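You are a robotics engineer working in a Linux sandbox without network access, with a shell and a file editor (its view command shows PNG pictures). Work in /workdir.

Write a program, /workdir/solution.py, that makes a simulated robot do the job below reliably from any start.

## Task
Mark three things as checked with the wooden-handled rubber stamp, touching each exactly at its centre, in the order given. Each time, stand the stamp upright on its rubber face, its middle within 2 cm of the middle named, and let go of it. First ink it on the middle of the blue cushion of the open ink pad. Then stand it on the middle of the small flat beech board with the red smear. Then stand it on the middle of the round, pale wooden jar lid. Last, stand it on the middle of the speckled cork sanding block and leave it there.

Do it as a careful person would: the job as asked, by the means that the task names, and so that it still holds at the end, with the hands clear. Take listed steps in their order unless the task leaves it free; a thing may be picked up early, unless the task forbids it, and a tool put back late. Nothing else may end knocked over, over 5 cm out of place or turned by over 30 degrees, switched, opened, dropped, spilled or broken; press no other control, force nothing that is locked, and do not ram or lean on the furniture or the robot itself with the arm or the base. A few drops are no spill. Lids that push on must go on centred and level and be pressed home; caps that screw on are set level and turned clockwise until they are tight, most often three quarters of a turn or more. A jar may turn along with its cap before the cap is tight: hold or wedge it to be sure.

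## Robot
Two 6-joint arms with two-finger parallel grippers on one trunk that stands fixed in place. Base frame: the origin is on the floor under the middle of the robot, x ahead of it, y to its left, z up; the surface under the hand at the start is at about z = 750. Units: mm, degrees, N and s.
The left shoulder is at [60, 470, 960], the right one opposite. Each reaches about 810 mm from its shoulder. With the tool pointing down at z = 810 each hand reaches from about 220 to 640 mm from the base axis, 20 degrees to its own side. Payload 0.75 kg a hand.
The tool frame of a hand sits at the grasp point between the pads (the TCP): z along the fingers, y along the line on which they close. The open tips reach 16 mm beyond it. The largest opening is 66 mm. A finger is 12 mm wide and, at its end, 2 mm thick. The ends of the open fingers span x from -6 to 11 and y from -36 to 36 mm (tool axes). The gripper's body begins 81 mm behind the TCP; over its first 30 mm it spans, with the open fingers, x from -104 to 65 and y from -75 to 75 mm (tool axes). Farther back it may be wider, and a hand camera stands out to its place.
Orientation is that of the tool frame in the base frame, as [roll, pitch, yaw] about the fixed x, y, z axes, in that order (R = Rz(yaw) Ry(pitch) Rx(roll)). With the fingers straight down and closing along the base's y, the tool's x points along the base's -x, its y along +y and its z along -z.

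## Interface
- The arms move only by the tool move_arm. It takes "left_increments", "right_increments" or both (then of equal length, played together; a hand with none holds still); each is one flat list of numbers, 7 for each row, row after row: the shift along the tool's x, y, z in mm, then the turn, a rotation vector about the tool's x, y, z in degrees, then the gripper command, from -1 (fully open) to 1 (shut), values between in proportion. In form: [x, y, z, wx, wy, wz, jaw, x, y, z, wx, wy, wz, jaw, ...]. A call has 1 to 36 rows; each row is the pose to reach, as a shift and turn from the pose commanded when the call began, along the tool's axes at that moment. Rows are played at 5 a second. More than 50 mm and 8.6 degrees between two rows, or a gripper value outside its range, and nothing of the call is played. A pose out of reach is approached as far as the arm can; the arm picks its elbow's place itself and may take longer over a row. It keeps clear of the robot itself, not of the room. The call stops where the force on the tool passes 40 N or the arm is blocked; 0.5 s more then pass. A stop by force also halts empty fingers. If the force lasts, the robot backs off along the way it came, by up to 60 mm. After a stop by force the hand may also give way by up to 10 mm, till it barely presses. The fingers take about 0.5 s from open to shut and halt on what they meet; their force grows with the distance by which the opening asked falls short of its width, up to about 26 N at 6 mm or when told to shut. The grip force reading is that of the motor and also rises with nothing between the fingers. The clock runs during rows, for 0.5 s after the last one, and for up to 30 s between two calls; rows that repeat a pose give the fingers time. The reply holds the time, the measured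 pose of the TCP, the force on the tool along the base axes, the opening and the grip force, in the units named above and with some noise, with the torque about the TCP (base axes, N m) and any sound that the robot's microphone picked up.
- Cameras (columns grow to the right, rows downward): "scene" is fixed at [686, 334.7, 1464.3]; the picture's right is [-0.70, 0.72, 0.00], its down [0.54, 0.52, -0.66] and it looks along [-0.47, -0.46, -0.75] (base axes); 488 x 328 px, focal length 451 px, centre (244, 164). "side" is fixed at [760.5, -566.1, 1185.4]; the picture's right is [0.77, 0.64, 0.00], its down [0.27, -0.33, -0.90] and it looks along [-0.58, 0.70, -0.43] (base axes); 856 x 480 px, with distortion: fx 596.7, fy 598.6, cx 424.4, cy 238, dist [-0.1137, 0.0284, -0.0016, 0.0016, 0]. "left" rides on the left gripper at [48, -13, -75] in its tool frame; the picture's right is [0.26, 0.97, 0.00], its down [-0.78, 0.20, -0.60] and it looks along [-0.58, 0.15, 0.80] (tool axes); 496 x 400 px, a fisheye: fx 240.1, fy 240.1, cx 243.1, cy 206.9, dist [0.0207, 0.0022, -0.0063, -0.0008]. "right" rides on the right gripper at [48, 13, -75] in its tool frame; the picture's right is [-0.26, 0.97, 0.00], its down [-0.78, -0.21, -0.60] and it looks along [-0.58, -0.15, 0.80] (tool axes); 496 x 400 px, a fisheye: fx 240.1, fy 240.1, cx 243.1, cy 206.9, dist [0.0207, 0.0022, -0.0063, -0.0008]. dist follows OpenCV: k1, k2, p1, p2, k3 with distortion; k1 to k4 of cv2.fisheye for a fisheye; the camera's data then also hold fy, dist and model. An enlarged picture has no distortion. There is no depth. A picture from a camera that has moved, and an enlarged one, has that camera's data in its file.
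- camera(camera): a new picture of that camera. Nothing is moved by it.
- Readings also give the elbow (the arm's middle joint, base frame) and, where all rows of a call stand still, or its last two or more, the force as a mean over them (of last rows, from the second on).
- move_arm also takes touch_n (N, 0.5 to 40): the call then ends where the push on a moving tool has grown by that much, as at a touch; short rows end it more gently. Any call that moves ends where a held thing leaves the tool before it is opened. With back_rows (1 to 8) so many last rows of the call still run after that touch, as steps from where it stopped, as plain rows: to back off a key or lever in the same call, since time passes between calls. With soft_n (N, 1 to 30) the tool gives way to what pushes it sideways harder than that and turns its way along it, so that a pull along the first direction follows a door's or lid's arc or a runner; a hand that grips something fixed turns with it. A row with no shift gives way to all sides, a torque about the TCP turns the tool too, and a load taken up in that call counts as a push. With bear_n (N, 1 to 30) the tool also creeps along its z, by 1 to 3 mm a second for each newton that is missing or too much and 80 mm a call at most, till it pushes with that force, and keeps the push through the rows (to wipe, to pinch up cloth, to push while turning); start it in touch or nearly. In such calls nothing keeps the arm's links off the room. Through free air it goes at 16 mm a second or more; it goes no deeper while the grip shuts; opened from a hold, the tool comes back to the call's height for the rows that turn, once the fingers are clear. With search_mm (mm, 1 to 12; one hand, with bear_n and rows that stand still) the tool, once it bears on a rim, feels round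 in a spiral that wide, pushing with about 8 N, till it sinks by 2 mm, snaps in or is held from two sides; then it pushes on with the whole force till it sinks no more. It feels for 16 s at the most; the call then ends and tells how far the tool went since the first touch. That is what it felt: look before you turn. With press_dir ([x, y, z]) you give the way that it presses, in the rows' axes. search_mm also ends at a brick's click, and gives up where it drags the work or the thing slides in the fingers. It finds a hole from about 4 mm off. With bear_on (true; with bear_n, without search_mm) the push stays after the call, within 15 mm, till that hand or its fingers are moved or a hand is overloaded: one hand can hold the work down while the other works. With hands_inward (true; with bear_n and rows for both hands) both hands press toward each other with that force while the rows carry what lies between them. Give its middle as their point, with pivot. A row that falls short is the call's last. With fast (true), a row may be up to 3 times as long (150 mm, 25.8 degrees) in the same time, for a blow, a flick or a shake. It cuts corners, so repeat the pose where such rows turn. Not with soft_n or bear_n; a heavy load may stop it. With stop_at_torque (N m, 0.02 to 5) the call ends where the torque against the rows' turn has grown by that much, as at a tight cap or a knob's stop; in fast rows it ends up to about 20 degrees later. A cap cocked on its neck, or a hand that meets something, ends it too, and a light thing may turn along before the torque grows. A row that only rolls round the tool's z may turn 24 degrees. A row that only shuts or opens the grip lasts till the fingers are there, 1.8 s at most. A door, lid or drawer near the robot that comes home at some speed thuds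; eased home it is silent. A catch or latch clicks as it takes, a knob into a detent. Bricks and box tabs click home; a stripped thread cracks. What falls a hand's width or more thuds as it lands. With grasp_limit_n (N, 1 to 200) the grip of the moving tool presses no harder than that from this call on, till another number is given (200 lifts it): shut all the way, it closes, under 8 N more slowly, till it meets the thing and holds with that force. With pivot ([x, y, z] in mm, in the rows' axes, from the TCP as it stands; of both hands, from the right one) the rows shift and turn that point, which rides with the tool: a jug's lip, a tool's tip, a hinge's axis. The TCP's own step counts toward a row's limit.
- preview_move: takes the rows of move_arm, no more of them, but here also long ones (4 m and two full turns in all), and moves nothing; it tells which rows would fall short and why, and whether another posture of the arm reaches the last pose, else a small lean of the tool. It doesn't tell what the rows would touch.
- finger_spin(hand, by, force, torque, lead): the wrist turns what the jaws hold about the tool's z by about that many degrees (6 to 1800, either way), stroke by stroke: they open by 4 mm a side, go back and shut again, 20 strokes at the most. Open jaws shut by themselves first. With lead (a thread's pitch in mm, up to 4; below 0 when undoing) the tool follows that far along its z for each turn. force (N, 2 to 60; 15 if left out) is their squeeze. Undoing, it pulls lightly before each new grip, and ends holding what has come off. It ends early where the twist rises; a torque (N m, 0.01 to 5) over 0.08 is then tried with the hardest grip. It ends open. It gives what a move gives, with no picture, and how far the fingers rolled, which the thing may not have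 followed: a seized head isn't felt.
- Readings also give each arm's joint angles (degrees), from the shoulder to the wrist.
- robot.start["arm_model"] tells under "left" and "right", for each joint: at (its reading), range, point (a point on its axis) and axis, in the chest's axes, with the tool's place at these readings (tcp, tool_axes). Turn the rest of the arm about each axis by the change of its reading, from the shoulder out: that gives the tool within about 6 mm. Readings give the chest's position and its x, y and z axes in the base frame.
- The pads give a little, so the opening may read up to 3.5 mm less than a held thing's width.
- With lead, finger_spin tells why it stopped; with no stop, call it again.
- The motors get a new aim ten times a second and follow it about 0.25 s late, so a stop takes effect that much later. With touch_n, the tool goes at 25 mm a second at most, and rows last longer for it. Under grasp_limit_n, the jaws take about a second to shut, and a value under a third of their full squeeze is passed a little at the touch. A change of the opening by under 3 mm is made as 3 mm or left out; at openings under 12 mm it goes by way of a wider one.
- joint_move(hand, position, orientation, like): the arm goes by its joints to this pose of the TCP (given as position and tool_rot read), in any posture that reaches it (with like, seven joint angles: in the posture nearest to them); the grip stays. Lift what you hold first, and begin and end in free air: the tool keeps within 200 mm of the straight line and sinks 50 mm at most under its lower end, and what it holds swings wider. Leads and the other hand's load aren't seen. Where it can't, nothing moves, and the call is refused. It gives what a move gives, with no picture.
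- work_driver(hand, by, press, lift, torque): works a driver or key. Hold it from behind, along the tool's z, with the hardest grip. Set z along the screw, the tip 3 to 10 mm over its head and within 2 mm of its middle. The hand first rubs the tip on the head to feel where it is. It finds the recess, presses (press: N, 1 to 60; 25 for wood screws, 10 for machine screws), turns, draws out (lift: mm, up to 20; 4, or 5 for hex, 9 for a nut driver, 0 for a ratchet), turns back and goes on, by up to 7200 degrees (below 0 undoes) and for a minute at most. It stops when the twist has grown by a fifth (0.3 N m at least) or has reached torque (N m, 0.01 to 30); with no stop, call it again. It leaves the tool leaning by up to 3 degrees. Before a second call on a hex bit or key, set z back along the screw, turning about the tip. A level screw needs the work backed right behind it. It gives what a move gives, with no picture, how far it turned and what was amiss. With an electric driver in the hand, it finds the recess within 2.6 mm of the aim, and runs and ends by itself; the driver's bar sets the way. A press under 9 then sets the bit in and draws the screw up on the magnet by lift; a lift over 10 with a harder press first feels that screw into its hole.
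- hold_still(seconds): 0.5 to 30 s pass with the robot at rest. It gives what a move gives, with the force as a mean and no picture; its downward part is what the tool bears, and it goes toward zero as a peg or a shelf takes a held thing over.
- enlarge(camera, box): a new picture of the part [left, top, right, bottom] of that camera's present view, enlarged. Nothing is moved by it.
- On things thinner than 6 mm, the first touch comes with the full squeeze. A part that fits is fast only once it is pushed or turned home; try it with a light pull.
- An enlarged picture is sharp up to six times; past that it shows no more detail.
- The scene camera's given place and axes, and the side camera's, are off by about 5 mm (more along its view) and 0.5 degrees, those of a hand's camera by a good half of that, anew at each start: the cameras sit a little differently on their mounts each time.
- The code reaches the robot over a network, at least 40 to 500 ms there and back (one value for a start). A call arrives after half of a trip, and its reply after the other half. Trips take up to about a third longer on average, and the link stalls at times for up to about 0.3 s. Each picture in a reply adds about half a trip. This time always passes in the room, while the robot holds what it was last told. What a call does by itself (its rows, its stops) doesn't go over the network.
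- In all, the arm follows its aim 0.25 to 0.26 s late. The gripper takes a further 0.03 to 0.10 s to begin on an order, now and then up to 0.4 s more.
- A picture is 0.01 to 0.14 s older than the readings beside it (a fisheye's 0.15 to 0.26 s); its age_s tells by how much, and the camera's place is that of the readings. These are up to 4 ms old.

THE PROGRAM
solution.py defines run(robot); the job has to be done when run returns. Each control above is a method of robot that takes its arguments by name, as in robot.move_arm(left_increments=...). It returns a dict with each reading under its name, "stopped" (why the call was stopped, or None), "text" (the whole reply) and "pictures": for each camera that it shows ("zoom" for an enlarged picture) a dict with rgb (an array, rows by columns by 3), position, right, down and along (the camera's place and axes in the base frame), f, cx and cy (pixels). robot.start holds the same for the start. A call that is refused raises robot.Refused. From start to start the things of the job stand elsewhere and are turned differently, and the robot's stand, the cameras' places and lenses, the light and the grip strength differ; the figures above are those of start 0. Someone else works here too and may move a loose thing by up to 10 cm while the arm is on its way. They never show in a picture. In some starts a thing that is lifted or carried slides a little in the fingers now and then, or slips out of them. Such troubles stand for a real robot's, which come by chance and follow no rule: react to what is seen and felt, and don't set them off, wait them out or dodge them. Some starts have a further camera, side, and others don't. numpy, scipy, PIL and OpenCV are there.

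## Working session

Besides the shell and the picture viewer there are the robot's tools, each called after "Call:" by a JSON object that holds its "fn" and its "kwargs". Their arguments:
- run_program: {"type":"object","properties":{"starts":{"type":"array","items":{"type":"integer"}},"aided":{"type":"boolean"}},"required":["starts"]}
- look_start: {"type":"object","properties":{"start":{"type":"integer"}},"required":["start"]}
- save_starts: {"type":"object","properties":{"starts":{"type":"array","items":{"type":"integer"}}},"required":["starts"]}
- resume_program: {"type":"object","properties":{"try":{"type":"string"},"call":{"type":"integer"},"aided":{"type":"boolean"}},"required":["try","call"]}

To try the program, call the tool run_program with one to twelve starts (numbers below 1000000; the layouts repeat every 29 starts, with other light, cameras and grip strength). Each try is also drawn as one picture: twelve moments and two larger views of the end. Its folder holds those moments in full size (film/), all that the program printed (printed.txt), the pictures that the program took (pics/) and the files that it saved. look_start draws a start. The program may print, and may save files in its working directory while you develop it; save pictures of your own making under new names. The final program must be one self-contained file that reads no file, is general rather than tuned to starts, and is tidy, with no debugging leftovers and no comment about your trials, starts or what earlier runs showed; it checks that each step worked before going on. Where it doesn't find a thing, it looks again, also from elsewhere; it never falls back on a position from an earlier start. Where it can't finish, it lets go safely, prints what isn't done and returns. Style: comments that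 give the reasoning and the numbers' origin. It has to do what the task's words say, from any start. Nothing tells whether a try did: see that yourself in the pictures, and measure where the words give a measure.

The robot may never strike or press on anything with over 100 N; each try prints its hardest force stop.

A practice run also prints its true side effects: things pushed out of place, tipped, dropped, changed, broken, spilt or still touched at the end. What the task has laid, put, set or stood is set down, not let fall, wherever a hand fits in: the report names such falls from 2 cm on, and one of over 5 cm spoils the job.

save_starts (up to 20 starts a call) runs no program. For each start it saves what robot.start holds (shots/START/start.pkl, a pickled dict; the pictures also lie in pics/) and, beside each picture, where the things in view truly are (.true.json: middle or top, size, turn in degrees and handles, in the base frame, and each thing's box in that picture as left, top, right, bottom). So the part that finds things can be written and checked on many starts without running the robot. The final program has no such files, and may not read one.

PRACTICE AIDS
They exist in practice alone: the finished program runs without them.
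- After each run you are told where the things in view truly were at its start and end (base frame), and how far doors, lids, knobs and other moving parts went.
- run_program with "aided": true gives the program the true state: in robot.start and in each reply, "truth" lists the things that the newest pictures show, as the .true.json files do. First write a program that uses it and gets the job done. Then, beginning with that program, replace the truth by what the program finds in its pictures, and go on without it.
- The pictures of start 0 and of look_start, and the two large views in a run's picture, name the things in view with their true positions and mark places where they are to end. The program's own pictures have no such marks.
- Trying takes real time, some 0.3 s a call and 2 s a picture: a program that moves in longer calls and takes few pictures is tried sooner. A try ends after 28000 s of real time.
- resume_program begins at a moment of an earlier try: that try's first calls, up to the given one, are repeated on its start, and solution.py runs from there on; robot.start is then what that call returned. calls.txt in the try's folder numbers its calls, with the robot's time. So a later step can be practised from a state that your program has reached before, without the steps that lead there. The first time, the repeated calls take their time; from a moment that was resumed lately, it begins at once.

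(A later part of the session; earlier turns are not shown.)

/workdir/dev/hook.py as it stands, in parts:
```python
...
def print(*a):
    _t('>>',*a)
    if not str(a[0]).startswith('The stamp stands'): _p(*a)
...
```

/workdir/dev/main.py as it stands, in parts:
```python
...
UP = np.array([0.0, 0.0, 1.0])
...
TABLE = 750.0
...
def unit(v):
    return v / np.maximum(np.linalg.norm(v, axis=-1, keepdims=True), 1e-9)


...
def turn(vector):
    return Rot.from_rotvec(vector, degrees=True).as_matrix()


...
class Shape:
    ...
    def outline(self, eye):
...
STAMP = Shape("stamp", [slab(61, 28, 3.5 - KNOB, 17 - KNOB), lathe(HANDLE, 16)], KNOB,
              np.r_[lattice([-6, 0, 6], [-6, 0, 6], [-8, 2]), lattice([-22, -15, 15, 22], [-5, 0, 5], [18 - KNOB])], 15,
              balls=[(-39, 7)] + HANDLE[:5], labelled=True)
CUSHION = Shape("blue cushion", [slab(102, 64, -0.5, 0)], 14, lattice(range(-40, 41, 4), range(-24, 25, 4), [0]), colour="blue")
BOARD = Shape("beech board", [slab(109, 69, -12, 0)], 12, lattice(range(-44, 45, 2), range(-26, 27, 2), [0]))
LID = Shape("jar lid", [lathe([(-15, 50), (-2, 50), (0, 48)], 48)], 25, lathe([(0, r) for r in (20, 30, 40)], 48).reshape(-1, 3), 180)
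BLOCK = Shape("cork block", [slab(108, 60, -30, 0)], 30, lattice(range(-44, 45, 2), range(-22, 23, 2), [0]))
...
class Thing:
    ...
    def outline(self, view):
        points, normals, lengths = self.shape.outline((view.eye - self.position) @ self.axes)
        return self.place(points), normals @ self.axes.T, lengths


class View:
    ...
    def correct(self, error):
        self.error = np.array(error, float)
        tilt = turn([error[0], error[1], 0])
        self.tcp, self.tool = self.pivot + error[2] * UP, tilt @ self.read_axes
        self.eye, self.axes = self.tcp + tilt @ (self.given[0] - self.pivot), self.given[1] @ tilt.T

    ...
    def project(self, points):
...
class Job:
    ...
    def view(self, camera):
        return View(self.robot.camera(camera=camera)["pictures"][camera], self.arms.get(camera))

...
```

```bash
cd /workdir && cat dev/hook.py dev/build.sh && cat runs/009_start19/trace.txt | cut -c1-220 | head -150
```

```text
# ---- development logging ----
import pickle as _pk, traceback as _tb, time as _time
_f=open('trace.txt','w'); _p=print; _LOG=[]; _T={}; _now=[0]
np.set_printoptions(precision=1,suppress=True,linewidth=200)
def _t(*a): _p('%.0fs'%_now[0],*a,file=_f,flush=True)
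def print(*a):
    _t('>>',*a)
    if not str(a[0]).startswith('The stamp stands'): _p(*a)
_NAMES={'ink pad':CUSHION,'beech base board':BOARD,'lid':LID,'sanding block':BLOCK,'rubber stamp':STAMP}
def _upd(r):
    _now[0]=r.get('time_s',_now[0])
    for t in r.get('truth',[]) or []:
        if t['name'] not in _NAMES or (t['name']=='ink pad' and 'top' not in t): continue
        c=np.array(t.get('top',t.get('centre')))
        if t['name'] in _T and t['name']!='rubber stamp' and np.linalg.norm(_T[t['name']]['c']-c)>3: print('TRUTH MOVED',t['name'],_T[t['name']]['c'],c)
        _T[t['name']]=dict(t,c=c)
def _true(shape):
    for n,s in _NAMES.items():
        if s is shape and n in _T:
            t=_T[n]; return np.array(t['handles'][0]) if s is STAMP else np.r_[t['c'][:2],TABLE+s.height]
class _Robot:
    def __init__(s,r): s.r=r; s.start=r.start; s.Refused=r.Refused; _upd(r.start)
    def __getattr__(s,n):
        def call(**k):
            r=getattr(s.r,n)(**k); _upd(r)
            if r.get('stopped'): _t('STOP',r['text'][:600])
            return r
        return call
_vi=View.__init__
def _view(self,picture,arm=None):
    _vi(self,picture,arm)
    self.log=dict(pic=picture,hand=arm and dict(side=arm.side,p=arm.position,R=arm.axes,width=arm.width,sag=arm.sag),truth={k:dict(v) for k,v in _T.items()},
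        tag='/'.join(f.name for f in _tb.extract_stack()[-5:-1] if f.name not in('view','stamp','_run','run','w')),found=[],time=_now[0])
    _LOG.append(self.log); _t('VIEW',len(_LOG)-1,self.log['tag'],arm and (arm.side,arm.position,round(arm.azimuth),round(arm.lean),arm.width))
View.__init__=_view
def _note(kind,view,t):
    tr=_true(t.shape)
    view.log['found'].append((kind,t.shape.name,t.position,t.axes,view.error,t.score))
    _t('   ',kind,t.shape.name,t.position,'yaw %.0f score %.2f seen %.2f'%(t.yaw,t.score,t.seen),'cam',view.error,'' if tr is None else 'err %s'%(t.position-tr))
_loc=locate
def locate(view,model,radius,stamp=None):
    t=_loc(view,model,radius,stamp)
    if t: _note('locate',view,t)
    else: _t('    NOT FOUND',model.shape.name,model.position,[(round(float(m.score),2),round(float(m.seen),2)) for m,_ in matches(view,model,radius,stamp)]); view.log['found'].append(('miss',model.shape.name,model.position,model.axes,view.error,0))
    return t
_fit=fit
def fit(view,things,masks):
    _fit(view,things,masks)
    if len(things)==2:
        for t in things: _note('joint',view,t)
        _t('    foot-target',things[0].foot-things[1].position,'up',things[0].axes[:,2]*57.3)
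def _wrap(cls,name,after):
    f=getattr(cls,name)
    def w(self,*a,**k):
        r=f(self,*a,**k); after(self,r,*a); return r
    setattr(cls,name,w)
_wrap(Arm,'settle',lambda s,r,p,*a:_t('  settle',np.round(p),s.position-p))
_wrap(Arm,'touch_down',lambda s,r,gap:_t('  touch',r,'gap %.1f'%gap,s.position))
_wrap(Arm,'grip',lambda s,r,j:_t('  grip',j,s.width))
_wrap(Job,'look_in_hand',lambda s,r:_t('  hold',s.hold[0],(s.hold[1][:,2])*57.3))
def _placed(s,r,shape):
    if 'rubber stamp' in _T: print('TRUE',shape.name,(_true(STAMP)-_true(shape))[:2],'seen %.0f'%r)
_wrap(Job,'check',_placed)
_run=run
def run(robot):
    try: _run(_Robot(robot))
    finally: _pk.dump(_LOG,open('log.pkl','wb'))
cd /workdir; cat dev/main.py dev/hook.py > solution.py; python3 -m py_compile solution.py && rm -rf __pycache__
5s VIEW 0 find/scan ('left', array([389.6, 152.3, 972.5]), -44, 0, 66.1)
5s VIEW 1 find/scan/close_up ('left', array([389.6, 152.3, 972.5]), -44, 0, 66.1)
5s     locate stamp [363.2  44.9 811. ] yaw 88 score 0.53 seen 0.77 cam [-0.2  0.2 -0.5] err [-4.8  0.9  0. ]
5s VIEW 2 find/scan/close_up ('left', array([389.6, 152.3, 972.5]), -44, 0, 66.1)
5s     locate blue cushion [414.5 236.5 764. ] yaw 171 score 1.00 seen 1.00 cam [ 0.1 -0.1  0.1] err [2.5 2.5 0. ]
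5s VIEW 3 find/scan/close_up ('left', array([389.6, 152.3, 972.5]), -44, 0, 66.1)
5s     locate beech board [518.   21.7 762. ] yaw 116 score 1.00 seen 1.00 cam [-0.6  0.5 -1. ] err [-6.  -3.3  0. ]
5s VIEW 4 find/scan/close_up ('left', array([389.6, 152.3, 972.5]), -44, 0, 66.1)
5s     locate cork block [334.5 -58.6 780. ] yaw 30 score 0.90 seen 0.38 cam [-0.8  0.7  0.2] err [-9.5 -0.6 -0. ]
13s VIEW 5 find/scan ('right', array([ 390. , -133.8,  973.8]), 46, 0, 66.1)
13s VIEW 6 find/scan/close_up ('right', array([ 390. , -133.8,  973.8]), 46, 0, 66.1)
13s     locate stamp [309.5 -87.  811. ] yaw 128 score 0.57 seen 1.00 cam [-0.  -0.9 -0.3] err [ -58.5 -131.     0. ]
13s VIEW 7 find/scan/close_up ('right', array([ 390. , -133.8,  973.8]), 46, 0, 66.1)
13s     locate jar lid [480.6 -98.  774.9] yaw 0 score 0.99 seen 1.00 cam [-0.1 -0.9  2. ] err [ 0.6 12.  -0.1]
13s VIEW 8 find/scan/close_up ('right', array([ 390. , -133.8,  973.8]), 46, 0, 66.1)
13s     locate cork block [333.  -61.  779.9] yaw 38 score 1.00 seen 1.00 cam [0.5 0.9 2. ] err [-11.   -3.   -0.1]
22s   settle [280. -57. 902.] [ 1.   2.1 -3.1]
22s VIEW 9 pick/approach/spot_stamp ('left', array([281. , -54.5, 898.5]), -46, 25, 66.1)
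22s     NOT FOUND stamp [309.5 -87.  811. ] []
24s VIEW 10 approach/spot_stamp/scan ('left', array([267.5, -36.7, 941.5]), -46, 25, 66.1)
24s VIEW 11 approach/spot_stamp/scan/close_up ('left', array([267.5, -36.7, 941.5]), -46, 25, 66.1)
24s     locate stamp [369.   42.9 811. ] yaw 88 score 0.86 seen 1.00 cam [-0.3  0.  -1.1] err [ 1.  -1.1  0. ]
24s >> Trying again: the stamp isn't where it was.
29s   settle [367.  51. 911.] [-0.8  0.7 -0.3]
29s VIEW 12 pick/approach/spot_stamp ('left', array([366.6,  52.1, 910.4]), -79, 5, 66.1)
29s     locate stamp [367.5  45.7 811.1] yaw 88 score 0.85 seen 1.00 cam [-0.6  0.1 -1.2] err [-0.5  1.7  0.1]
29s     NOT FOUND blue cushion [414.5 236.5 764. ] []
31s   settle [367.  50. 862.] [-0.9 -0.9  0.8]
31s VIEW 13 pick/spot_stamp ('left', array([366.1,  49.5, 862.9]), -79, 5, 66.1)
31s     locate stamp [367.4  47.2 811.1] yaw 88 score 0.90 seen 1.00 cam [ 0.2 -0.1 -2.5] err [-0.6  3.2  0.1]
33s   settle [367.  47. 810.] [-0.4 -0.8 -0.3]
33s VIEW 14 pick/spot_stamp ('left', array([367.1,  46. , 809.3]), -79, 5, 66.1)
33s     locate stamp [367.4  47.1 811.1] yaw 88 score 0.83 seen 1.00 cam [ 0.8 -0.4 -1.9] err [-0.6  3.1  0.1]
35s   grip 1.0 28.0
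36s   settle [367.  46. 857.] [ 0.  -0.6  1.3]
41s   settle [415. 237. 857.] [-1.   1.8 -0.4]
41s VIEW 15 aim/look_in_hand ('left', array([413.7, 238.7, 856.8]), 2, 5, 28.0)
41s   hold [ 2.  -0.5 -5.1] [ -2.7  -1.1 -57.2]
41s     locate blue cushion [408.6 234.  764. ] yaw 170 score 1.00 seen 0.58 cam [ 0.1  0.3 -1.1] err [-3.4  0.  -0. ]
41s     joint stamp [410.9 238.  861.3] yaw 169 score 0.65 seen 0.71 cam [ 0.1  0.6 -0.8] err [-5.1 -1.   3.3]
41s     joint blue cushion [408.3 234.1 764. ] yaw 170 score 1.00 seen 0.58 cam [ 0.1  0.6 -0.8] err [-3.7  0.1 -0. ]
41s     foot-target [ 4.7  4.9 36.4] up [-2.  -1.  57.3]
43s   settle [409. 234. 834.] [-0.1  0.2 -1.7]
43s VIEW 16 aim/look_in_hand ('left', array([408.9, 234. , 832.7]), 2, 5, 28.0)
43s   hold [ 1.5 -0.6 -4.2] [ -3.2  -0.7 -57.2]
43s     locate blue cushion [409.3 234.2 764. ] yaw 170 score 1.00 seen 0.63 cam [0.5 0.1 1.3] err [-2.7  0.2 -0. ]
43s     joint stamp [407.2 233.3 838.6] yaw 169 score 0.76 seen 0.71 cam [0.7 0.1 1.9] err [-4.8 -1.7  4.6]
43s     joint blue cushion [409.3 234.5 763.9] yaw 170 score 1.00 seen 0.63 cam [0.7 0.1 1.9] err [-2.7  0.5 -0.1]
43s     foot-target [-0.3  0.5 13.7] up [-1.8 -1.6 57.2]
48s   touch True gap 13.7 [410.6 231.  823.8]
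50s   grip -1.0 65.8
52s VIEW 17 check ('left', array([403.7, 230.1, 888.8]), 2, 5, 65.8)
52s     locate stamp [410.1 231.1 825. ] yaw 169 score 0.86 seen 1.00 cam [-0.   0.8  0.3] err [-2.9 -0.9 -0. ]
52s     locate blue cushion [408.1 232.4 763.9] yaw 170 score 1.00 seen 0.82 cam [-0.5  0.6  0.3] err [-3.9 -1.6 -0.1]
52s     joint stamp [411.1 231.6 825. ] yaw 169 score 0.84 seen 1.00 cam [ 0.2  0.3 -0.1] err [-1.9 -0.4  0. ]
52s     joint blue cushion [408.9 234.2 763.9] yaw 170 score 1.00 seen 0.80 cam [ 0.2  0.3 -0.1] err [-3.1  0.2 -0.1]
52s     foot-target [ 2.3 -2.5  0.1] up [-0.   0.  57.3]
52s >> TRUE blue cushion [ 1. -2.] seen 3
52s >> The stamp stands on the blue cushion, 3 mm from its middle.
57s   settle [393. 278. 912.] [-0.9 -2.8  2.9]
57s VIEW 18 pick/approach/spot_stamp ('left', array([392.5, 275.6, 914.5]), -69, 30, 65.8)
57s     locate stamp [412.2 229.3 825. ] yaw 169 score 0.87 seen 1.00 cam [-2.4  0.   2.1] err [-0.8 -2.7  0. ]
57s     locate beech board [520.5  11.8 762. ] yaw 115 score 1.00 seen 1.00 cam [-1.6  0.1  1.8] err [ -3.5 -13.2   0. ]
59s   settle [403. 255. 865.] [-1.5 -0.6 -0.6]
59s VIEW 19 pick/spot_stamp ('left', array([401.9, 254.1, 864.5]), -69, 30, 65.8)
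59s     locate stamp [412.2 231.5 825. ] yaw 168 score 0.81 seen 1.00 cam [-2.  -0.3  2.2] err [-0.8 -0.5 -0. ]
61s   settle [413. 229. 819.] [ 1.   0.1 -0.7]
61s VIEW 20 pick/spot_stamp ('left', array([413.9, 229.6, 818.7]), -69, 30, 65.8)
61s     locate stamp [412.2 232.9 825. ] yaw 168 score 0.83 seen 1.00 cam [-0.9 -0.2  2. ] err [-0.8  0.9  0. ]
63s   grip 1.0 26.2
64s   settle [415. 229. 839.] [-1.9  1.3 -1.8]
67s   settle [521.  19. 839.] [ 1.6 -1.2 -0.6]
67s VIEW 21 aim/look_in_hand ('left', array([522.8,  17.3, 838. ]), -44, 30, 26.2)
67s   hold [ 2.7  1.3 -8.7] [-28.2   1.  -49.8]
67s     NOT FOUND beech board [518.   21.7 762. ] [(0.22, 0.45), (0.2, 0.3), (0.08, 0.24), (0.0, 0.37)]
67s VIEW 22 deliver/seek/scan ('left', array([522.8,  17.3, 838. ]), -44, 30, 26.2)
67s VIEW 23 deliver/seek/scan None
67s VIEW 24 deliver/seek/scan None
72s   settle [535. 116. 837.] [0.4 0.2 0.3]
72s VIEW 25 deliver/seek/scan ('left', array([535.8, 116.6, 837.1]), -44, 30, 26.2)
72s VIEW 26 deliver/seek/scan/close_up ('left', array([535.8, 116.6, 837.1]), -44, 30, 26.2)
72s     locate beech board [520.3  27.3 762. ] yaw 115 score 1.00 seen 0.66 cam [-0.8 -0.4  1.5] err [-3.7  2.3  0. ]
74s   settle [525.  23. 837.] [-1.6  0.6  1.7]
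74s VIEW 27 aim/look_in_hand ('left', array([523. ,  23.5, 838.5]), -44, 30, 26.2)
74s   hold [  5.7   1.8 -12.5] [-25.4   3.4 -51.2]
74s     NOT FOUND beech board [520.3  27.3 762. ] [(0.34, 0.28), (0.0, 0.37), (0.0, 0.24), (0.0, 0.46)]
74s VIEW 28 deliver/seek/scan ('left', array([523. ,  23.5, 838.5]), -44, 30, 26.2)
74s VIEW 29 deliver/seek/scan/close_up ('left', array([523. ,  23.5, 838.5]), -44, 30, 26.2)
74s     NOT FOUND beech board [707.2 197.1 762. ] [(0.02, 0.83), (0.0, 0.95), (0.0, 1.0)]
74s VIEW 30 deliver/seek/scan None
74s VIEW 31 deliver/seek/scan None
78s   settle [539. 123. 835.] [-0.6  1.5  1.8]
78s VIEW 32 deliver/seek/scan ('left', array([538.5, 124.4, 836.5]), -44, 30, 26.2)
78s VIEW 33 deliver/seek/scan/close_up ('left', array([538.5, 124.4, 836.5]), -44, 30, 26.2)
78s     locate beech board [520.3  27.5 762. ] yaw 115 score 1.00 seen 0.71 cam [-0.8 -0.5  1.6] err [-3.7  2.5  0. ]
80s   settle [527.  24. 835.] [-0.3  0.8 -1.6]
80s VIEW 34 aim/look_in_hand ('left', array([526.6,  24.5, 833.1]), -44, 30, 26.2)
80s   hold [ 10.    2.5 -19.1] [-20.5   6.4 -53.1]
80s     NOT FOUND beech board [520.3  27.5 762. ] [(0.24, 0.28), (0.04, 0.28), (0.0, 0.35), (0.0, 0.24)]
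80s VIEW 35 deliver/seek/scan ('left', array([526.6,  24.5, 833.1]), -44, 30, 26.2)
80s VIEW 36 deliver/seek/scan/close_up ('left', array([526.6,  24.5, 833.1]), -44, 30, 26.2)
80s     NOT FOUND beech board [702.8 202.4 762. ] [(0.27, 0.71), (0.03, 0.81), (0.0, 0.93)]
80s VIEW 37 deliver/seek/scan None
80s VIEW 38 deliver/seek/scan None
84s   settle [542. 124. 830.] [ 0.1  0.8 -0.6]
84s VIEW 39 deliver/seek/scan ('left', array([541.9, 124.5, 829.7]), -44, 30, 26.2)
84s VIEW 40 deliver/seek/scan/close_up ('left', array([541.9, 124.5, 829.7]), -44, 30, 26.2)
84s     locate beech board [520.1  27.7 762. ] yaw 115 score 1.00 seen 0.66 cam [-0.8 -0.4  1.7] err [-3.9  2.7  0. ]
87s   settle [529.  25. 830.] [ 1.1 -0.8 -0.5]
87s VIEW 41 aim/look_in_hand ('left', array([530.4,  23.9, 829.8]), -44, 30, 26.2)
87s   hold [ 10.6   2.6 -21.1] [-20.3   8.7 -52.9]
87s     NOT FOUND beech board [520.1  27.7 762. ] [(0.35, 0.25), (0.04, 0.22), (0.01, 0.21), (0.0, 0.35)]
87s VIEW 42 deliver/seek/scan ('left', array([530.4,  23.9, 829.8]), -44, 30, 26.2)
87s VIEW 43 deliver/seek/scan/close_up ('left', array([530.4,  23.9, 829.8]), -44, 30, 26.2)
87s     NOT FOUND beech board [697.  207.5 762. ] [(0.53, 0.49), (0.13, 0.76), (0.02, 0.62), (0.0, 0.88)]
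87s VIEW 44 deliver/seek/scan None
87s VIEW 45 deliver/seek/scan None
91s   settle [544. 125. 829.] [-1.3  1.  -0.9]
91s VIEW 46 deliver/seek/scan ('left', array([543.1, 125.6, 827.6]), -44, 30, 26.2)
91s VIEW 47 deliver/seek/scan/close_up ('left', array([543.1, 125.6, 827.6]), -44, 30, 26.2)
91s     locate beech board [519.8  27.8 762. ] yaw 115 score 1.00 seen 0.64 cam [-0.8 -0.4  1.7] err [-4.2  2.8  0. ]
94s   settle [422. 226. 829.] [ 4.6 -1.4  4.8]
99s   touch True gap 24.6 [428.4 223.2 818.5]
101s   grip -1.0 66.1
103s >> Trying again: couldn't bring the stamp to the beech board with this grip.
105s   settle [394. 280. 912.] [-0.9  0.9 -1.4]
105s VIEW 48 pick/approach/spot_stamp ('left', array([393.4, 280.5, 910.2]), -69, 30, 66.1)
105s     locate stamp [426.5 226.9 825. ] yaw 171 score 0.82 seen 1.00 cam [-0.5  0.3  2.3] err [-1.5  0.9 -0. ]
105s     locate beech board [518.6  13.9 762. ] yaw 115 score 1.00 seen 1.00 cam [-1.3  0.1  2.1] err [ -5.4 -11.1   0. ]
107s   settle [418. 251. 866.] [0.4 0.5 1.1]
107s VIEW 49 pick/spot_stamp ('left', array([418.3, 251.2, 867. ]), -69, 30, 66.1)
107s     locate stamp [426.9 228.3 825. ] yaw 170 score 0.86 seen 1.00 cam [0.1 0.4 2.2] err [-1.1  2.3 -0. ]
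110s   settle [428. 226. 819.] [-0.5 -1.  -0.4]
110s VIEW 50 pick/spot_stamp ('left', array([427.1, 225.4, 818.9]), -69, 30, 66.1)
110s     locate stamp [427.6 227.8 825. ] yaw 169 score 0.86 seen 1.00 cam [-0.7 -0.6  1.5] err [-0.4  1.8  0. ]
112s   grip 1.0 26.6
113s   settle [427. 225. 839.] [ 0.4  0.9 -0.4]
116s   settle [522.  26. 839.] [ 0.4  4.  -3.7]
116s VIEW 51 aim/look_in_hand ('left', array([522.3,  30.1, 835.2]), -44, 30, 26.6)
116s   hold [ 2.7  2.6 -5.8] [-24.8   2.4 -51.6]
116s     locate beech board [522.6  27.3 762. ] yaw 115 score 1.00 seen 0.61 cam [-0.5  0.   0.5] err [-1.4  2.3  0. ]
116s     joint stamp [518.1  37.1 843.2] yaw -168 score 0.57 seen 0.79 cam [-0.7 -0.2  0.1] err [-4.9  6.1  2.2]
116s     joint beech board [522.9  26.9 762. ] yaw 115 score 1.00 seen 0.61 cam [-0.7 -0.2  0.1] err [-1.1  1.9  0. ]
116s     foot-target [-5.5  4.7 20.4] up [ 0.6  5.2 57.1]
118s   settle [528.  25. 829.] [ 1.4  0.3 -1.1]
118s VIEW 52 aim/look_in_hand ('left', array([529.2,  25.7, 827.7]), -44, 30, 26.6)
118s   hold [-0.8  1.1 -4. ] [-30.8  -0.8 -48.3]
118s     locate beech board [522.1  27.1 762. ] yaw 115 score 0.86 seen 0.56 cam [-0.5 -0.1  0.8] err [-1.9  2.1  0. ]
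118s     joint stamp [529.6  26.6 832.2] yaw -164 score 0.66 seen 0.80 cam [-0.7 -0.2  0.7] err [-0.4 -0.4 -0.8]
118s     joint beech board [522.2  26.8 762. ] yaw 115 score 0.80 seen 0.56 cam [-0.7 -0.2  0.7] err [-1.8  1.8  0. ]
```

```bash
cd /workdir && sed -n 295,446p dev/main.py
```

```text
        for thing, (position, axes), change in zip(things, first, state[4:].reshape(-1, 6)):
            thing.position, thing.axes = position + change[:3], turn(change[3:]) @ axes
    for thing, mask in zip(things, masks):
        (score,), (thing.seen,) = grade(view, thing, mask, max(1.3, 2 * view.pixel(thing.position)))
        thing.score = score * surface(view, thing, mask)


def matches(view, model, radius, stamp=None):
    mask, before, found = view.clear_of(stamp), view.error, []
    for thing in search(view, model, mask, radius):
        fit(view, [thing], [mask])
        found.append((thing, view.error))
        view.correct(before)
    return sorted(found, key=lambda match: -match[0].score)


def locate(view, model, radius, stamp=None):
    for thing, error in matches(view, model, radius, stamp)[:1]:
        if thing.score > (0.48 if model.shape is STAMP else 0.65):
            view.correct(error)
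            return thing
    return None


def tool_axes(azimuth, lean):
    return Rot.from_euler("ZY", [azimuth, -lean], degrees=True).as_matrix() @ np.diag([-1.0, 1.0, -1.0])


def pointing(azimuth, lean):
    azimuth, lean = np.broadcast_arrays(np.radians(azimuth), np.radians(lean))
    return np.stack([np.cos(azimuth) * np.sin(lean), np.sin(azimuth) * np.sin(lean), -np.cos(lean)], axis=-1)


class Chain:
    def __init__(self, start, side):
        model = start["arm_model"][side]
        origin, axes = np.array(start["chest position"]), np.array(start["chest axes"]).T
        self.used = [i for i, a in enumerate(model["axis"]) if np.linalg.norm(a) > 0.5]
        self.at = np.array(model["at"])[self.used]
        self.points = np.array(model["point"])[self.used] @ axes.T + origin
        self.axes = unit(np.array(model["axis"])[self.used] @ axes.T)
        self.tcp = axes @ np.array(model["tcp"]) + origin
        self.tool = Rot.from_matrix(axes @ np.array(model["tool_axes"]).T).as_matrix()
        self.shoulder, elbow, wrist = self.points[1], self.points[2], self.points[4]
        self.span = np.linalg.norm(elbow - self.shoulder) + np.linalg.norm(wrist - elbow)
        self.hand = np.linalg.norm(self.tcp - wrist)

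    def forward(self, joints):
        rotation, shift, points, axes = LEVEL, np.zeros(3), [], []
        for step, point, axis in zip(turn(self.axes * (joints - self.at)[:, None]), self.points, self.axes):
            points.append(rotation @ point + shift)
            axes.append(rotation @ axis)
            shift = shift + rotation @ (point - step @ point)
            rotation = rotation @ step
        tcp, axes = rotation @ self.tcp + shift, np.array(axes)
        return tcp, rotation @ self.tool, np.vstack([np.cross(axes, tcp - np.array(points)).T, axes.T])

    def inverse(self, position, axes, guess):
        joints = np.array(guess, float)
        for _ in range(25):
            tcp, tool, jacobian = self.forward(joints)
            error = np.r_[position - tcp, Rot.from_matrix(axes @ tool.T).as_rotvec()]
            step = np.degrees(np.linalg.lstsq(jacobian, error, rcond=None)[0])
            joints += step / max(1.0, np.abs(step).max() / 15)
            if np.abs(step).max() < 0.005:
                return joints
        return None

    def bearing(self, position):
        return np.degrees(np.arctan2(*(position - self.shoulder)[1::-1]))

    def awkwardness(self, position, azimuth, lean):
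        x, y, z = np.moveaxis(position - self.hand * pointing(azimuth, lean) - self.shoulder, -1, 0)
        stretch = np.sqrt(x * x + y * y + z * z) / self.span
        slope = np.arctan2(z, np.hypot(x, y)) - np.arccos(np.minimum(stretch, 1))
        swing, lean = np.radians(azimuth) - np.arctan2(y, x), np.radians(lean)
        under = np.sin(lean) * np.cos(swing) * np.sin(slope) + np.cos(lean) * np.cos(slope)
        aside = np.sin(lean) * np.sin(swing)
        bend = np.degrees(np.arcsin(np.minimum(np.hypot(under, aside), 1)))
        roll = np.degrees(np.abs(np.arctan2(aside, under)))

        def over(value, free, step):
            return (np.maximum(value - free, 0) / step) ** 2

        return (over(stretch, 0.87, 0.04) + over(stretch, 0.96, 0.002) + over(-stretch, -0.42, 0.03) + over(-bend, -30, 5)
                + over(roll, 70, 15) + (np.degrees(swing) / 90) ** 2 + over(np.abs(azimuth), 80, 10))

    def plan(self, source, goal, twist, slack, leans=None, firsts=None):
        swings = np.arange(-90, 91, 5.0)
        lean, first, last = lattice(np.arange(0, 61, 5.0) if leans is None else leans,
                                    self.bearing(source) + swings if firsts is None else firsts, self.bearing(goal) + swings).T
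        way = [self.awkwardness(source + s * (goal - source) + 25 * UP, first + s * (last - first), lean) for s in np.linspace(0, 1, 5)]
        approach = self.awkwardness(source - 100 * pointing(first, lean), first, lean)
        cost = (np.max(way + [approach], axis=0) + 0.5 * (way[0] + way[-1]) + (lean / 22) ** 2
                + (wrap(last - first - twist, 180) / slack) ** 2)
        best = cost.argmin()
        return cost[best], lean[best], first[best], last[best]


class Arm:
    def __init__(self, robot, side):
        self.robot, self.side = robot, side
        self.chain = Chain(robot.start, side)
        self.home = np.array([340.0, 380.0 * np.sign(self.chain.shoulder[1]), 1000.0])
        self.read(robot.start)
        self.command = self.position, self.axes
        self.jaw, self.sag = OPEN, 0.0
        self.lag, self.lead = np.zeros((2, 6)), np.zeros(6)
        self.note_attitude()

    def read(self, reply):
        self.position = np.array(reply[self.side + "_position"])
        self.axes = Rot.from_euler("xyz", reply[self.side + "_tool_rot"], degrees=True).as_matrix()
        self.width = reply[self.side + "_grip_width"]
        angles = np.array(reply[self.side + "_joint angles"])[self.chain.used]
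        joints = self.chain.inverse(self.position, self.axes, angles)
        self.joints = angles if joints is None else joints

    def note_attitude(self):
        self.azimuth = np.degrees(np.arctan2(-self.axes[0, 1], self.axes[1, 1]))
        self.lean = np.degrees(np.arctan2(self.axes[:, 2] @ pointing(self.azimuth, 90), -self.axes[2, 2]))

    def play(self, poses):
        path = [self.command]
        for position, axes in poses:
            begin, before = path[-1]
            spin = Rot.from_matrix(axes @ before.T).as_rotvec(degrees=True)
            count = int(max(np.linalg.norm(position - begin) / 45, np.linalg.norm(spin) / 8)) + 1
            path += [(begin + (position - begin) * k / count, turn(spin * k / count) @ before) for k in range(1, count + 1)]
        for first in range(1, len(path), 36):
            (origin, frame), part = path[first - 1], path[first:first + 36]
            rows = [[*((position - origin) @ frame), *Rot.from_matrix(frame.T @ axes).as_rotvec(degrees=True), self.jaw] for position, axes in part]
            reply = self.robot.move_arm(**{self.side + "_increments": np.ravel(rows).tolist()})
            self.read(reply)
            self.command = part[-1]
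            if reply["stopped"]:
                self.lead = self.lag.mean(axis=0)
                self.command = self.chain.forward(self.joints + self.lead)[:2]
                self.note_attitude()
                raise Setback(f"the {self.side} arm was stopped: {reply['stopped']}")

    def move(self, position, azimuth=None, lean=None, step=20.0, learn=True):
        begin = np.r_[self.position, self.azimuth, self.lean]
        end = np.r_[position, self.azimuth if azimuth is None else azimuth, self.lean if lean is None else lean]
        count = int(max(np.linalg.norm((end - begin)[:3]) / step, np.linalg.norm((end - begin)[3:]) / 5)) + 1
        joints = anchor = self.joints
        way, lead, poses = np.zeros(6), self.lead, []
        for pose in np.linspace(begin, end, count + 1)[1:]:
            joints = self.chain.inverse(pose[:3], tool_axes(*pose[3:]), joints)
            if joints is None:
                raise Setback(f"the {self.side} arm can't reach {np.round(pose[:3])}")
            moving = np.abs(joints - anchor) > 0.08
```

```bash
cd /workdir && cat dev/ev.py; cat dev/data.py; sed -n 150,260p runs/009_start19/trace.txt | cut -c1-170 | grep -v "VIEW.*seek"
```

```text
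import sys; sys.path.insert(0,'/workdir/dev')
from data import *
from vision import *
import time
np.set_printoptions(precision=1,suppress=True,linewidth=200)
SH={'ink pad':CUSHION,'beech base board':BOARD,'lid':LID,'sanding block':BLOCK,'rubber stamp':STAMP}
def mkview(e):
    h=e['hand']
    return View(e['pic'],None if h is None else (h['p'],h['R'],h['width']))
def true(e,name):
    t=e['truth'][name]; s=SH[name]
    if s is STAMP: return Thing(s,t['handles'][0],turn(t['yaw']*UP))
    return Thing(s,[*t['c'][:2],TABLE+s.height],turn(t['yaw']*UP))
def draw(im,view,thing,col=(0,255,0),k=1):
    p,n,l=thing.outline(view)
    for q in view.project(p): cv2.circle(im,tuple(int(round(v)) for v in np.clip((q+0.5)*k-0.5,-1e4,1e4)),1,col,-1)
def canvas(view,k=1):
    im=view.picture['rgb'][:,:,::-1].copy()
    return cv2.resize(im,None,fx=k,fy=k,interpolation=cv2.INTER_CUBIC) if k!=1 else im
def text(im,s,row=0):
    cv2.putText(im,s,(5,im.shape[0]-8-18*row),0,0.55,(0,0,0),3); cv2.putText(im,s,(5,im.shape[0]-8-18*row),0,0.55,(0,255,255),1)
def sheet(ims,n=4,out='/workdir/dev/v.png'):
    ims=list(ims); h=max(i.shape[0] for i in ims); w=max(i.shape[1] for i in ims)
    ims=[cv2.copyMakeBorder(i,0,h-i.shape[0],0,w-i.shape[1],0) for i in ims]
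    while len(ims)%n: ims.append(ims[0]*0)
    cv2.imwrite(out,np.vstack([np.hstack(ims[i:i+n]) for i in range(0,len(ims),n)]))
import pickle,glob,numpy as np
def runs():
    ds=sorted(glob.glob('/workdir/runs/00[78]_start*'),key=lambda s:int(s.split('start')[-1]))
    return ['/workdir/runs/005_start0']+ds
def load(d): return pickle.load(open(d+'/log.pkl','rb'))
118s     joint beech board [522.2  26.8 762. ] yaw 115 score 0.80 seen 0.56 cam [-0.7 -0.2  0.7] err [-1.8  1.8  0. ]
118s     foot-target [5.6 3.6 9.3] up [ 1.7 -3.6 57.2]
120s   settle [524.  22. 832.] [-0.2  0.6 -0.6]
120s VIEW 53 aim/look_in_hand ('left', array([523.4,  22.7, 831.8]), -44, 30, 26.6)
120s   hold [  4.5   2.1 -12.6] [-26.1   4.  -50.9]
120s     locate beech board [521.6  27.8 762. ] yaw 115 score 0.79 seen 0.39 cam [-0.3  0.2  0.2] err [-2.4  2.8  0. ]
120s     joint stamp [514.4  34.9 842.6] yaw -157 score 0.70 seen 0.79 cam [-0.2  0.6  0.2] err [-9.6 10.9  5.6]
120s     joint beech board [521.   27.9 762. ] yaw 115 score 0.83 seen 0.41 cam [-0.2  0.6  0.2] err [-3.   2.9  0. ]
120s     foot-target [-4.2 -3.5 20.5] up [-2.3  9.8 56.4]
121s   settle [528.  26. 825.] [1.4 0.8 0.9]
121s VIEW 54 aim/look_in_hand ('left', array([529. ,  27. , 826.2]), -44, 30, 26.6)
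121s   hold [ 11.7   3.2 -24.5] [-18.    9.3 -53.6]
121s     NOT FOUND beech board [521.   27.9 762. ] [(0.07, 0.29), (0.0, 0.27), (0.0, 0.37), (0.0, 0.23)]
121s     NOT FOUND beech board [702.2 201.7 762. ] [(0.25, 0.71), (0.02, 0.85), (0.0, 1.0)]
125s   settle [545. 125. 827.] [ 1.2 -1.   1.8]
125s     locate beech board [519.7  28.  762. ] yaw 115 score 1.00 seen 0.68 cam [-1.1 -0.3  0.5] err [-4.3  3.  -0. ]
128s   settle [532.  26. 827.] [-1.2 -2.2 -0.8]
128s VIEW 61 aim/look_in_hand ('left', array([530.7,  23.4, 826.6]), -44, 30, 26.6)
128s   hold [ 16.3   3.6 -27.5] [-14.2   8.3 -54.9]
128s     NOT FOUND beech board [519.7  28.  762. ] [(0.0, 0.27), (0.0, 0.37), (0.0, 0.21), (0.0, 0.39)]
128s     NOT FOUND beech board [701.8 196.8 762. ] [(0.24, 0.71), (0.0, 0.88), (0.0, 1.0)]
131s   settle [544. 123. 826.] [-0.7 -1.5 -1. ]
131s     locate beech board [519.6  27.8 762. ] yaw 115 score 1.00 seen 0.63 cam [-1.1 -0.2  0.5] err [-4.4  2.8 -0. ]
134s   settle [532.  23. 826.] [0.3 0.7 0.6]
134s VIEW 68 aim/look_in_hand ('left', array([531.9,  24.2, 826.9]), -44, 30, 26.6)
134s   hold [ 16.3   3.6 -27.5] [-14.2   8.3 -54.9]
134s     NOT FOUND beech board [519.6  27.8 762. ] [(0.2, 0.25), (0.0, 0.22), (0.0, 0.35), (0.0, 0.21)]
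134s     NOT FOUND beech board [703.1 191.6 762. ] [(0.39, 0.54), (0.1, 0.76), (0.0, 1.0), (0.0, 0.88)]
137s   settle [544. 123. 826.] [-0.6 -0.3  0.5]
137s     locate beech board [519.9  28.1 762. ] yaw 115 score 1.00 seen 0.63 cam [-1.  -0.1  0.5] err [-4.1  3.1 -0. ]
140s   settle [532.  24. 826.] [-1.6  0.9 -0. ]
140s VIEW 75 aim/look_in_hand ('left', array([530.4,  24.7, 826.3]), -44, 30, 26.6)
140s   hold [ 19.8   3.4 -27.2] [ -8.5   9.5 -55.9]
140s     NOT FOUND beech board [519.9  28.1 762. ] [(0.0, 0.29), (0.0, 0.37), (0.0, 0.23), (0.0, 0.41)]
140s     NOT FOUND beech board [701.8 196.7 762. ] [(0.52, 0.63), (0.13, 0.76), (0.0, 1.0), (0.0, 0.9)]
144s   settle [543. 126. 826.] [ 1.1 -0.1 -1.4]
144s     locate beech board [519.4  28.  762. ] yaw 115 score 1.00 seen 0.64 cam [-1.1 -0.1  0.5] err [-4.6  3.  -0. ]
147s   settle [437. 222. 826.] [-3.2  2.   6.3]
150s   touch True gap 26.2 [439.1 223.  819.6]
152s   grip -1.0 66.1
154s >> Trying again: couldn't bring the stamp to the beech board with this grip.
156s   settle [409. 274. 912.] [ 2.  -1.7  3.2]
156s VIEW 82 pick/approach/spot_stamp ('left', array([411.2, 272.6, 914.8]), -68, 30, 66.1)
156s     locate stamp [435.  226.1 825. ] yaw -5 score 0.78 seen 1.00 cam [-0.9  1.6  0.6] err [-5.   2.1 -1. ]
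156s     locate beech board [516.8  17.2 762. ] yaw 115 score 1.00 seen 1.00 cam [-1.6  0.5  0.6] err [-7.2 -7.8 -0. ]
159s   settle [427. 250. 867.] [ 0.9 -0.2  0.7]
159s VIEW 83 pick/spot_stamp ('left', array([427.7, 250.1, 868. ]), -68, 30, 66.1)
159s     locate stamp [437.4 226.6 825. ] yaw -10 score 0.75 seen 1.00 cam [0.  1.2 0.4] err [-2.6  2.6 -1. ]
161s   settle [438. 225. 821.] [-0.1 -0.4  1.4]
161s VIEW 84 pick/spot_stamp ('left', array([438. , 224.4, 822.5]), -68, 30, 66.1)
161s     locate stamp [439.2 225.3 825. ] yaw -9 score 0.81 seen 1.00 cam [-1.   1.8  1. ] err [-0.8  1.3 -1. ]
163s   grip 1.0 27.3
164s   settle [438. 224. 842.] [-0.6  0.2 -2.1]
167s   settle [518.  26. 842.] [-1.1  1.7 -3.9]
167s VIEW 85 aim/look_in_hand ('left', array([517.1,  27.5, 838.5]), -44, 30, 27.3)
167s   hold [  5.5   2.1 -11.6] [-23.5   2.1 -52.2]
167s     NOT FOUND beech board [519.4  28.  762. ] [(0.53, 0.44), (0.0, 0.43), (0.0, 0.26), (0.0, 0.27)]
167s     NOT FOUND beech board [710.4 205.6 762. ] [(0.34, 0.68), (0.02, 0.83), (0.0, 0.9)]
167s     locate beech board [522.4  28.2 762. ] yaw 115 score 1.00 seen 0.48 cam [ 0.1 -0.   0.5] err [-1.6  3.2  0. ]
171s   settle [535. 124. 836.] [ 0.8  0.6 -4.6]
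171s     locate beech board [519.5  27.5 762. ] yaw 115 score 1.00 seen 0.62 cam [-0.9 -0.1  0.9] err [-4.5  2.5  0. ]
172s   settle [536. 125. 836.] [ 0.   0.  -1.2]
174s   settle [523.  25. 836.] [ 2.3  0.9 -0.1]
174s VIEW 93 aim/look_in_hand ('left', array([525.1,  25.4, 836.4]), -44, 30, 27.3)
174s   hold [  9.2   2.7 -17.8] [-21.8   5.6 -52.7]
174s     NOT FOUND beech board [519.5  27.5 762. ] [(0.53, 0.28), (0.1, 0.24), (0.0, 0.35), (0.0, 0.35)]
174s     NOT FOUND beech board [707.8 206.8 762. ] [(0.34, 0.67), (0.03, 0.81), (0.0, 0.95)]
174s     locate beech board [522.4  28.3 762. ] yaw 116 score 1.00 seen 0.50 cam [-0.2 -0.1  0.9] err [-1.6  3.3  0. ]
178s   settle [540. 123. 832.] [-1.  -2.3  0.5]
178s     locate beech board [520.   27.5 762. ] yaw 115 score 1.00 seen 0.64 cam [-0.9 -0.3  0.9] err [-4.   2.5 -0. ]
181s   settle [529.  24. 832.] [-0.5 -0.4  0.7]
181s VIEW 101 aim/look_in_hand ('left', array([528.3,  23.3, 833.1]), -44, 30, 27.3)
181s   hold [ 12.8   3.3 -20. ] [-14.3   8.4 -54.8]
```

```bash
cd /workdir && head -40 runs/009_start20/trace.txt | cut -c1-170
```

```text
5s VIEW 0 find/scan ('left', array([390.2, 148.7, 960. ]), -44, 0, 65.9)
5s VIEW 1 find/scan/close_up ('left', array([390.2, 148.7, 960. ]), -44, 0, 65.9)
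5s     NOT FOUND stamp [513.8 -94.6 811. ] []
5s VIEW 2 find/scan/close_up ('left', array([390.2, 148.7, 960. ]), -44, 0, 65.9)
5s     locate blue cushion [407.2  63.  764. ] yaw 2 score 0.89 seen 0.98 cam [-4.8  1.1  2.1] err [ 4.2 -1.  -0. ]
5s VIEW 3 find/scan/close_up ('left', array([390.2, 148.7, 960. ]), -44, 0, 65.9)
5s     locate beech board [535.7 -24.1 762. ] yaw 68 score 1.00 seen 1.00 cam [-3.1  0.8  0.8] err [-0.3 -3.1 -0. ]
5s VIEW 4 find/scan/close_up ('left', array([390.2, 148.7, 960. ]), -44, 0, 65.9)
5s     locate jar lid [ 521.6 -156.2  775. ] yaw -0 score 0.99 seen 0.50 cam [-2.2 -0.3  0.2] err [-8.4  3.8 -0. ]
15s VIEW 5 find/scan ('right', array([ 390.8, -130.7,  973.9]), 46, 0, 65.9)
15s VIEW 6 find/scan/close_up ('right', array([ 390.8, -130.7,  973.9]), 46, 0, 65.9)
15s     locate stamp [435.2 -14.6 811. ] yaw 88 score 0.82 seen 0.74 cam [-1.6 -1.3 -1.1] err [-2.8  5.4  0. ]
15s VIEW 7 find/scan/close_up ('right', array([ 390.8, -130.7,  973.9]), 46, 0, 65.9)
15s     locate jar lid [ 526.5 -149.9  775. ] yaw 1 score 0.98 seen 0.81 cam [-0.5 -0.5 -0. ] err [-3.5 10.1 -0. ]
15s VIEW 8 find/scan/close_up ('right', array([ 390.8, -130.7,  973.9]), 46, 0, 65.9)
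15s     locate cork block [ 366.1 -114.4  780.1] yaw 11 score 1.00 seen 1.00 cam [ 1.6 -0.5 -4.2] err [-4.9 13.6  0.1]
27s   settle [426.  27. 902.] [-0.8 -0.3 -0.5]
27s VIEW 9 pick/approach/spot_stamp ('left', array([425.1,  26.3, 901.2]), -77, 25, 65.9)
27s     NOT FOUND stamp [435.2 -14.6 811. ] [(0.47, 1.0), (0.42, 1.0)]
30s VIEW 10 approach/spot_stamp/scan ('left', array([416.2,  47.8, 946.4]), -77, 25, 65.9)
30s VIEW 11 approach/spot_stamp/scan/close_up ('left', array([416.2,  47.8, 946.4]), -77, 25, 65.9)
30s     NOT FOUND stamp [384.6 -76.2 811. ] []
30s VIEW 12 approach/spot_stamp/scan/close_up ('left', array([416.2,  47.8, 946.4]), -77, 25, 65.9)
30s     locate stamp [432.7  -9.9 811. ] yaw 93 score 0.58 seen 1.00 cam [-0.8  2.2  0.9] err [-5.3 10.1 -0. ]
30s >> Trying again: the stamp isn't where it was.
34s   settle [419.  22. 905.] [ 1.  -2.1  0.2]
34s VIEW 13 pick/approach/spot_stamp ('left', array([420.5,  19.5, 905.1]), -67, 20, 65.9)
34s     locate stamp [435.1 -13.  811. ] yaw 84 score 0.49 seen 1.00 cam [-0.4  1.5  0.4] err [-2.9  7.  -0. ]
34s     locate blue cushion [407.8  71.3 764. ] yaw 1 score 1.00 seen 0.52 cam [-1.3  1.4 -0.7] err [ 4.8  7.3 -0. ]
38s   settle [430.   3. 858.] [ 0.7 -0.3 -0. ]
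38s VIEW 14 pick/spot_stamp ('left', array([430.5,   2.8, 857.5]), -67, 20, 65.9)
38s     locate stamp [435.3 -14.8 810.9] yaw 83 score 0.51 seen 1.00 cam [1.8 0.8 2. ] err [-2.7  5.2 -0.1]
40s   settle [436. -16. 805.] [ 0.1  0.9 -1.4]
40s VIEW 15 pick/spot_stamp ('left', array([435.8, -15. , 803.8]), -67, 20, 65.9)
40s     locate stamp [435.  -20.6 810.9] yaw 87 score 0.61 seen 1.00 cam [-1.6  1.8  2.3] err [-3.  -0.6 -0.1]
42s   settle [435. -22. 805.] [ 0.4 -1.   0.3]
42s VIEW 16 pick/spot_stamp ('left', array([435.8, -22.9, 805.2]), -67, 20, 65.9)
42s     locate stamp [435.8 -20.6 811. ] yaw 88 score 0.64 seen 1.00 cam [-1.4  1.7  1.4] err [-2.2 -0.6 -0. ]
44s   grip 1.0 27.7
47s   settle [435. -23. 853.] [1.8 1.4 0.2]
```

```bash
cd /workdir && cat > dev/e2.py <<'EOF'
"""Offline helpers on logs written by hook.py, using main.py's own vision."""
import sys,pickle,glob,importlib,types
sys.path.insert(0,'/workdir/dev')
from main import *
np.set_printoptions(precision=1,suppress=True,linewidth=200)
SH={'ink pad':CUSHION,'beech base board':BOARD,'lid':LID,'sanding block':BLOCK,'rubber stamp':STAMP}
BY={s.name:s for s in SH.values()}
def load(d): return pickle.load(open(glob.glob('/workdir/runs/'+d+'/log.pkl')[0],'rb'))
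def mkview(e):
    h=e['hand']
    return View(e['pic'],h and types.SimpleNamespace(position=h['p'],axes=h['R'],width=h['width'],sag=h.get('sag',0)))
def true(e,name):
    t=e['truth'][name]; s=SH[name]
    if s is STAMP:
        up=unit(np.array(t['handles'][0])-t['c'])
        ax=Rot.align_vectors([up],[UP])[0].as_matrix()@turn(t['yaw']*UP)
        return Thing(s,t['handles'][0],ax)
    return Thing(s,[*t['c'][:2],TABLE+s.height],turn(t['yaw']*UP))
def draw(im,view,thing,col=(0,255,0),k=1):
    p,n,l=thing.outline(view)
    for q in view.project(p): cv2.circle(im,tuple(int(round(v)) for v in np.clip((q+0.5)*k-0.5,-1e4,1e4)),1,col,-1)
def canvas(view,k=1):
    im=view.picture['rgb'][:,:,::-1].copy()
    return cv2.resize(im,None,fx=k,fy=k,interpolation=cv2.INTER_CUBIC) if k!=1 else im
def text(im,s,row=0):
    cv2.putText(im,s,(5,im.shape[0]-8-18*row),0,0.55,(0,0,0),3); cv2.putText(im,s,(5,im.shape[0]-8-18*row),0,0.55,(0,255,255),1)
def sheet(ims,n=4,out='/workdir/dev/v.png'):
    ims=list(ims); h=max(i.shape[0] for i in ims); w=max(i.shape[1] for i in ims)
    ims=[cv2.copyMakeBorder(i,0,h-i.shape[0],0,w-i.shape[1],0) for i in ims]
    while len(ims)%n: ims.append(ims[0]*0)
    cv2.imwrite(out,np.vstack([np.hstack(ims[i:i+n]) for i in range(0,len(ims),n)]))
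def show(items,n=3,k=1):
    ims=[]
    for L,i in items:
        e=L[i]; v=mkview(e); im=canvas(v,k)
        for kind,name,pos,axes,err,score in e['found']:
            v.correct(err); draw(im,v,Thing(BY[name],pos,axes),(0,0,255) if kind=='miss' else (0,255,0),k)
        text(im,'%d %s'%(i,e['tag'])); ims.append(im)
    sheet(ims,n)
EOF
cat > dev/t20.py <<'EOF'
from e2 import *
A=load('009_start19'); B=load('009_start20')
show([(A,6),(A,21),(A,41),(A,53),(A,75),(A,1),(B,9),(B,13),(B,15)])
for i in (21,27,34,41,51,52,53,54,61,75):
    e=A[i]; t=true(e,'rubber stamp'); h=e['hand']
    print(i,(t.position-h['p'])@h['R'],t.axes[:,2]*57.3,t.yaw)
print(A[21]['truth']['rubber stamp'])
EOF
cd dev && python3 t20.py
```

```text
21 [-0.8  1.4 -6.4] [ 0.   0.  57.3] 15.000000000000002
27 [-1.2  1.1 -6.9] [ 0.   0.  57.3] 15.999999999999996
34 [-1.1  1.4 -6.2] [ 0.   0.  57.3] 15.999999999999996
41 [-0.4  1.3 -6.9] [ 0.   0.  57.3] 15.999999999999996
51 [-2.7  1.2 -5.1] [ 0.  -2.6 57.2] 16.98347487049134
52 [-2.4  1.5 -4.7] [ 0.   0.  57.3] 15.999999999999996
53 [-2.2  1.4 -4.7] [ 0.   0.  57.3] 15.999999999999996
54 [-2.3  0.7 -5.4] [ 0.  -2.6 57.2] 15.984340111295744
61 [-1.9  1.3 -5.1] [ 0.   0.  57.3] 15.999999999999996
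75 [-2.4  1.3 -5.2] [ 0.   0.  57.3] 15.999999999999996
{'name': 'rubber stamp', 'centre': [522.0, 20.0, 823.0], 'size': [62.0, 32.0, 78.0], 'yaw': 15.0, 'tilt': 0, 'foot_top_z': [783.0, 862.0], 'handles': [[522.0, 20.0, 844.0]], 'c': array([522.,  20., 823.])}
```

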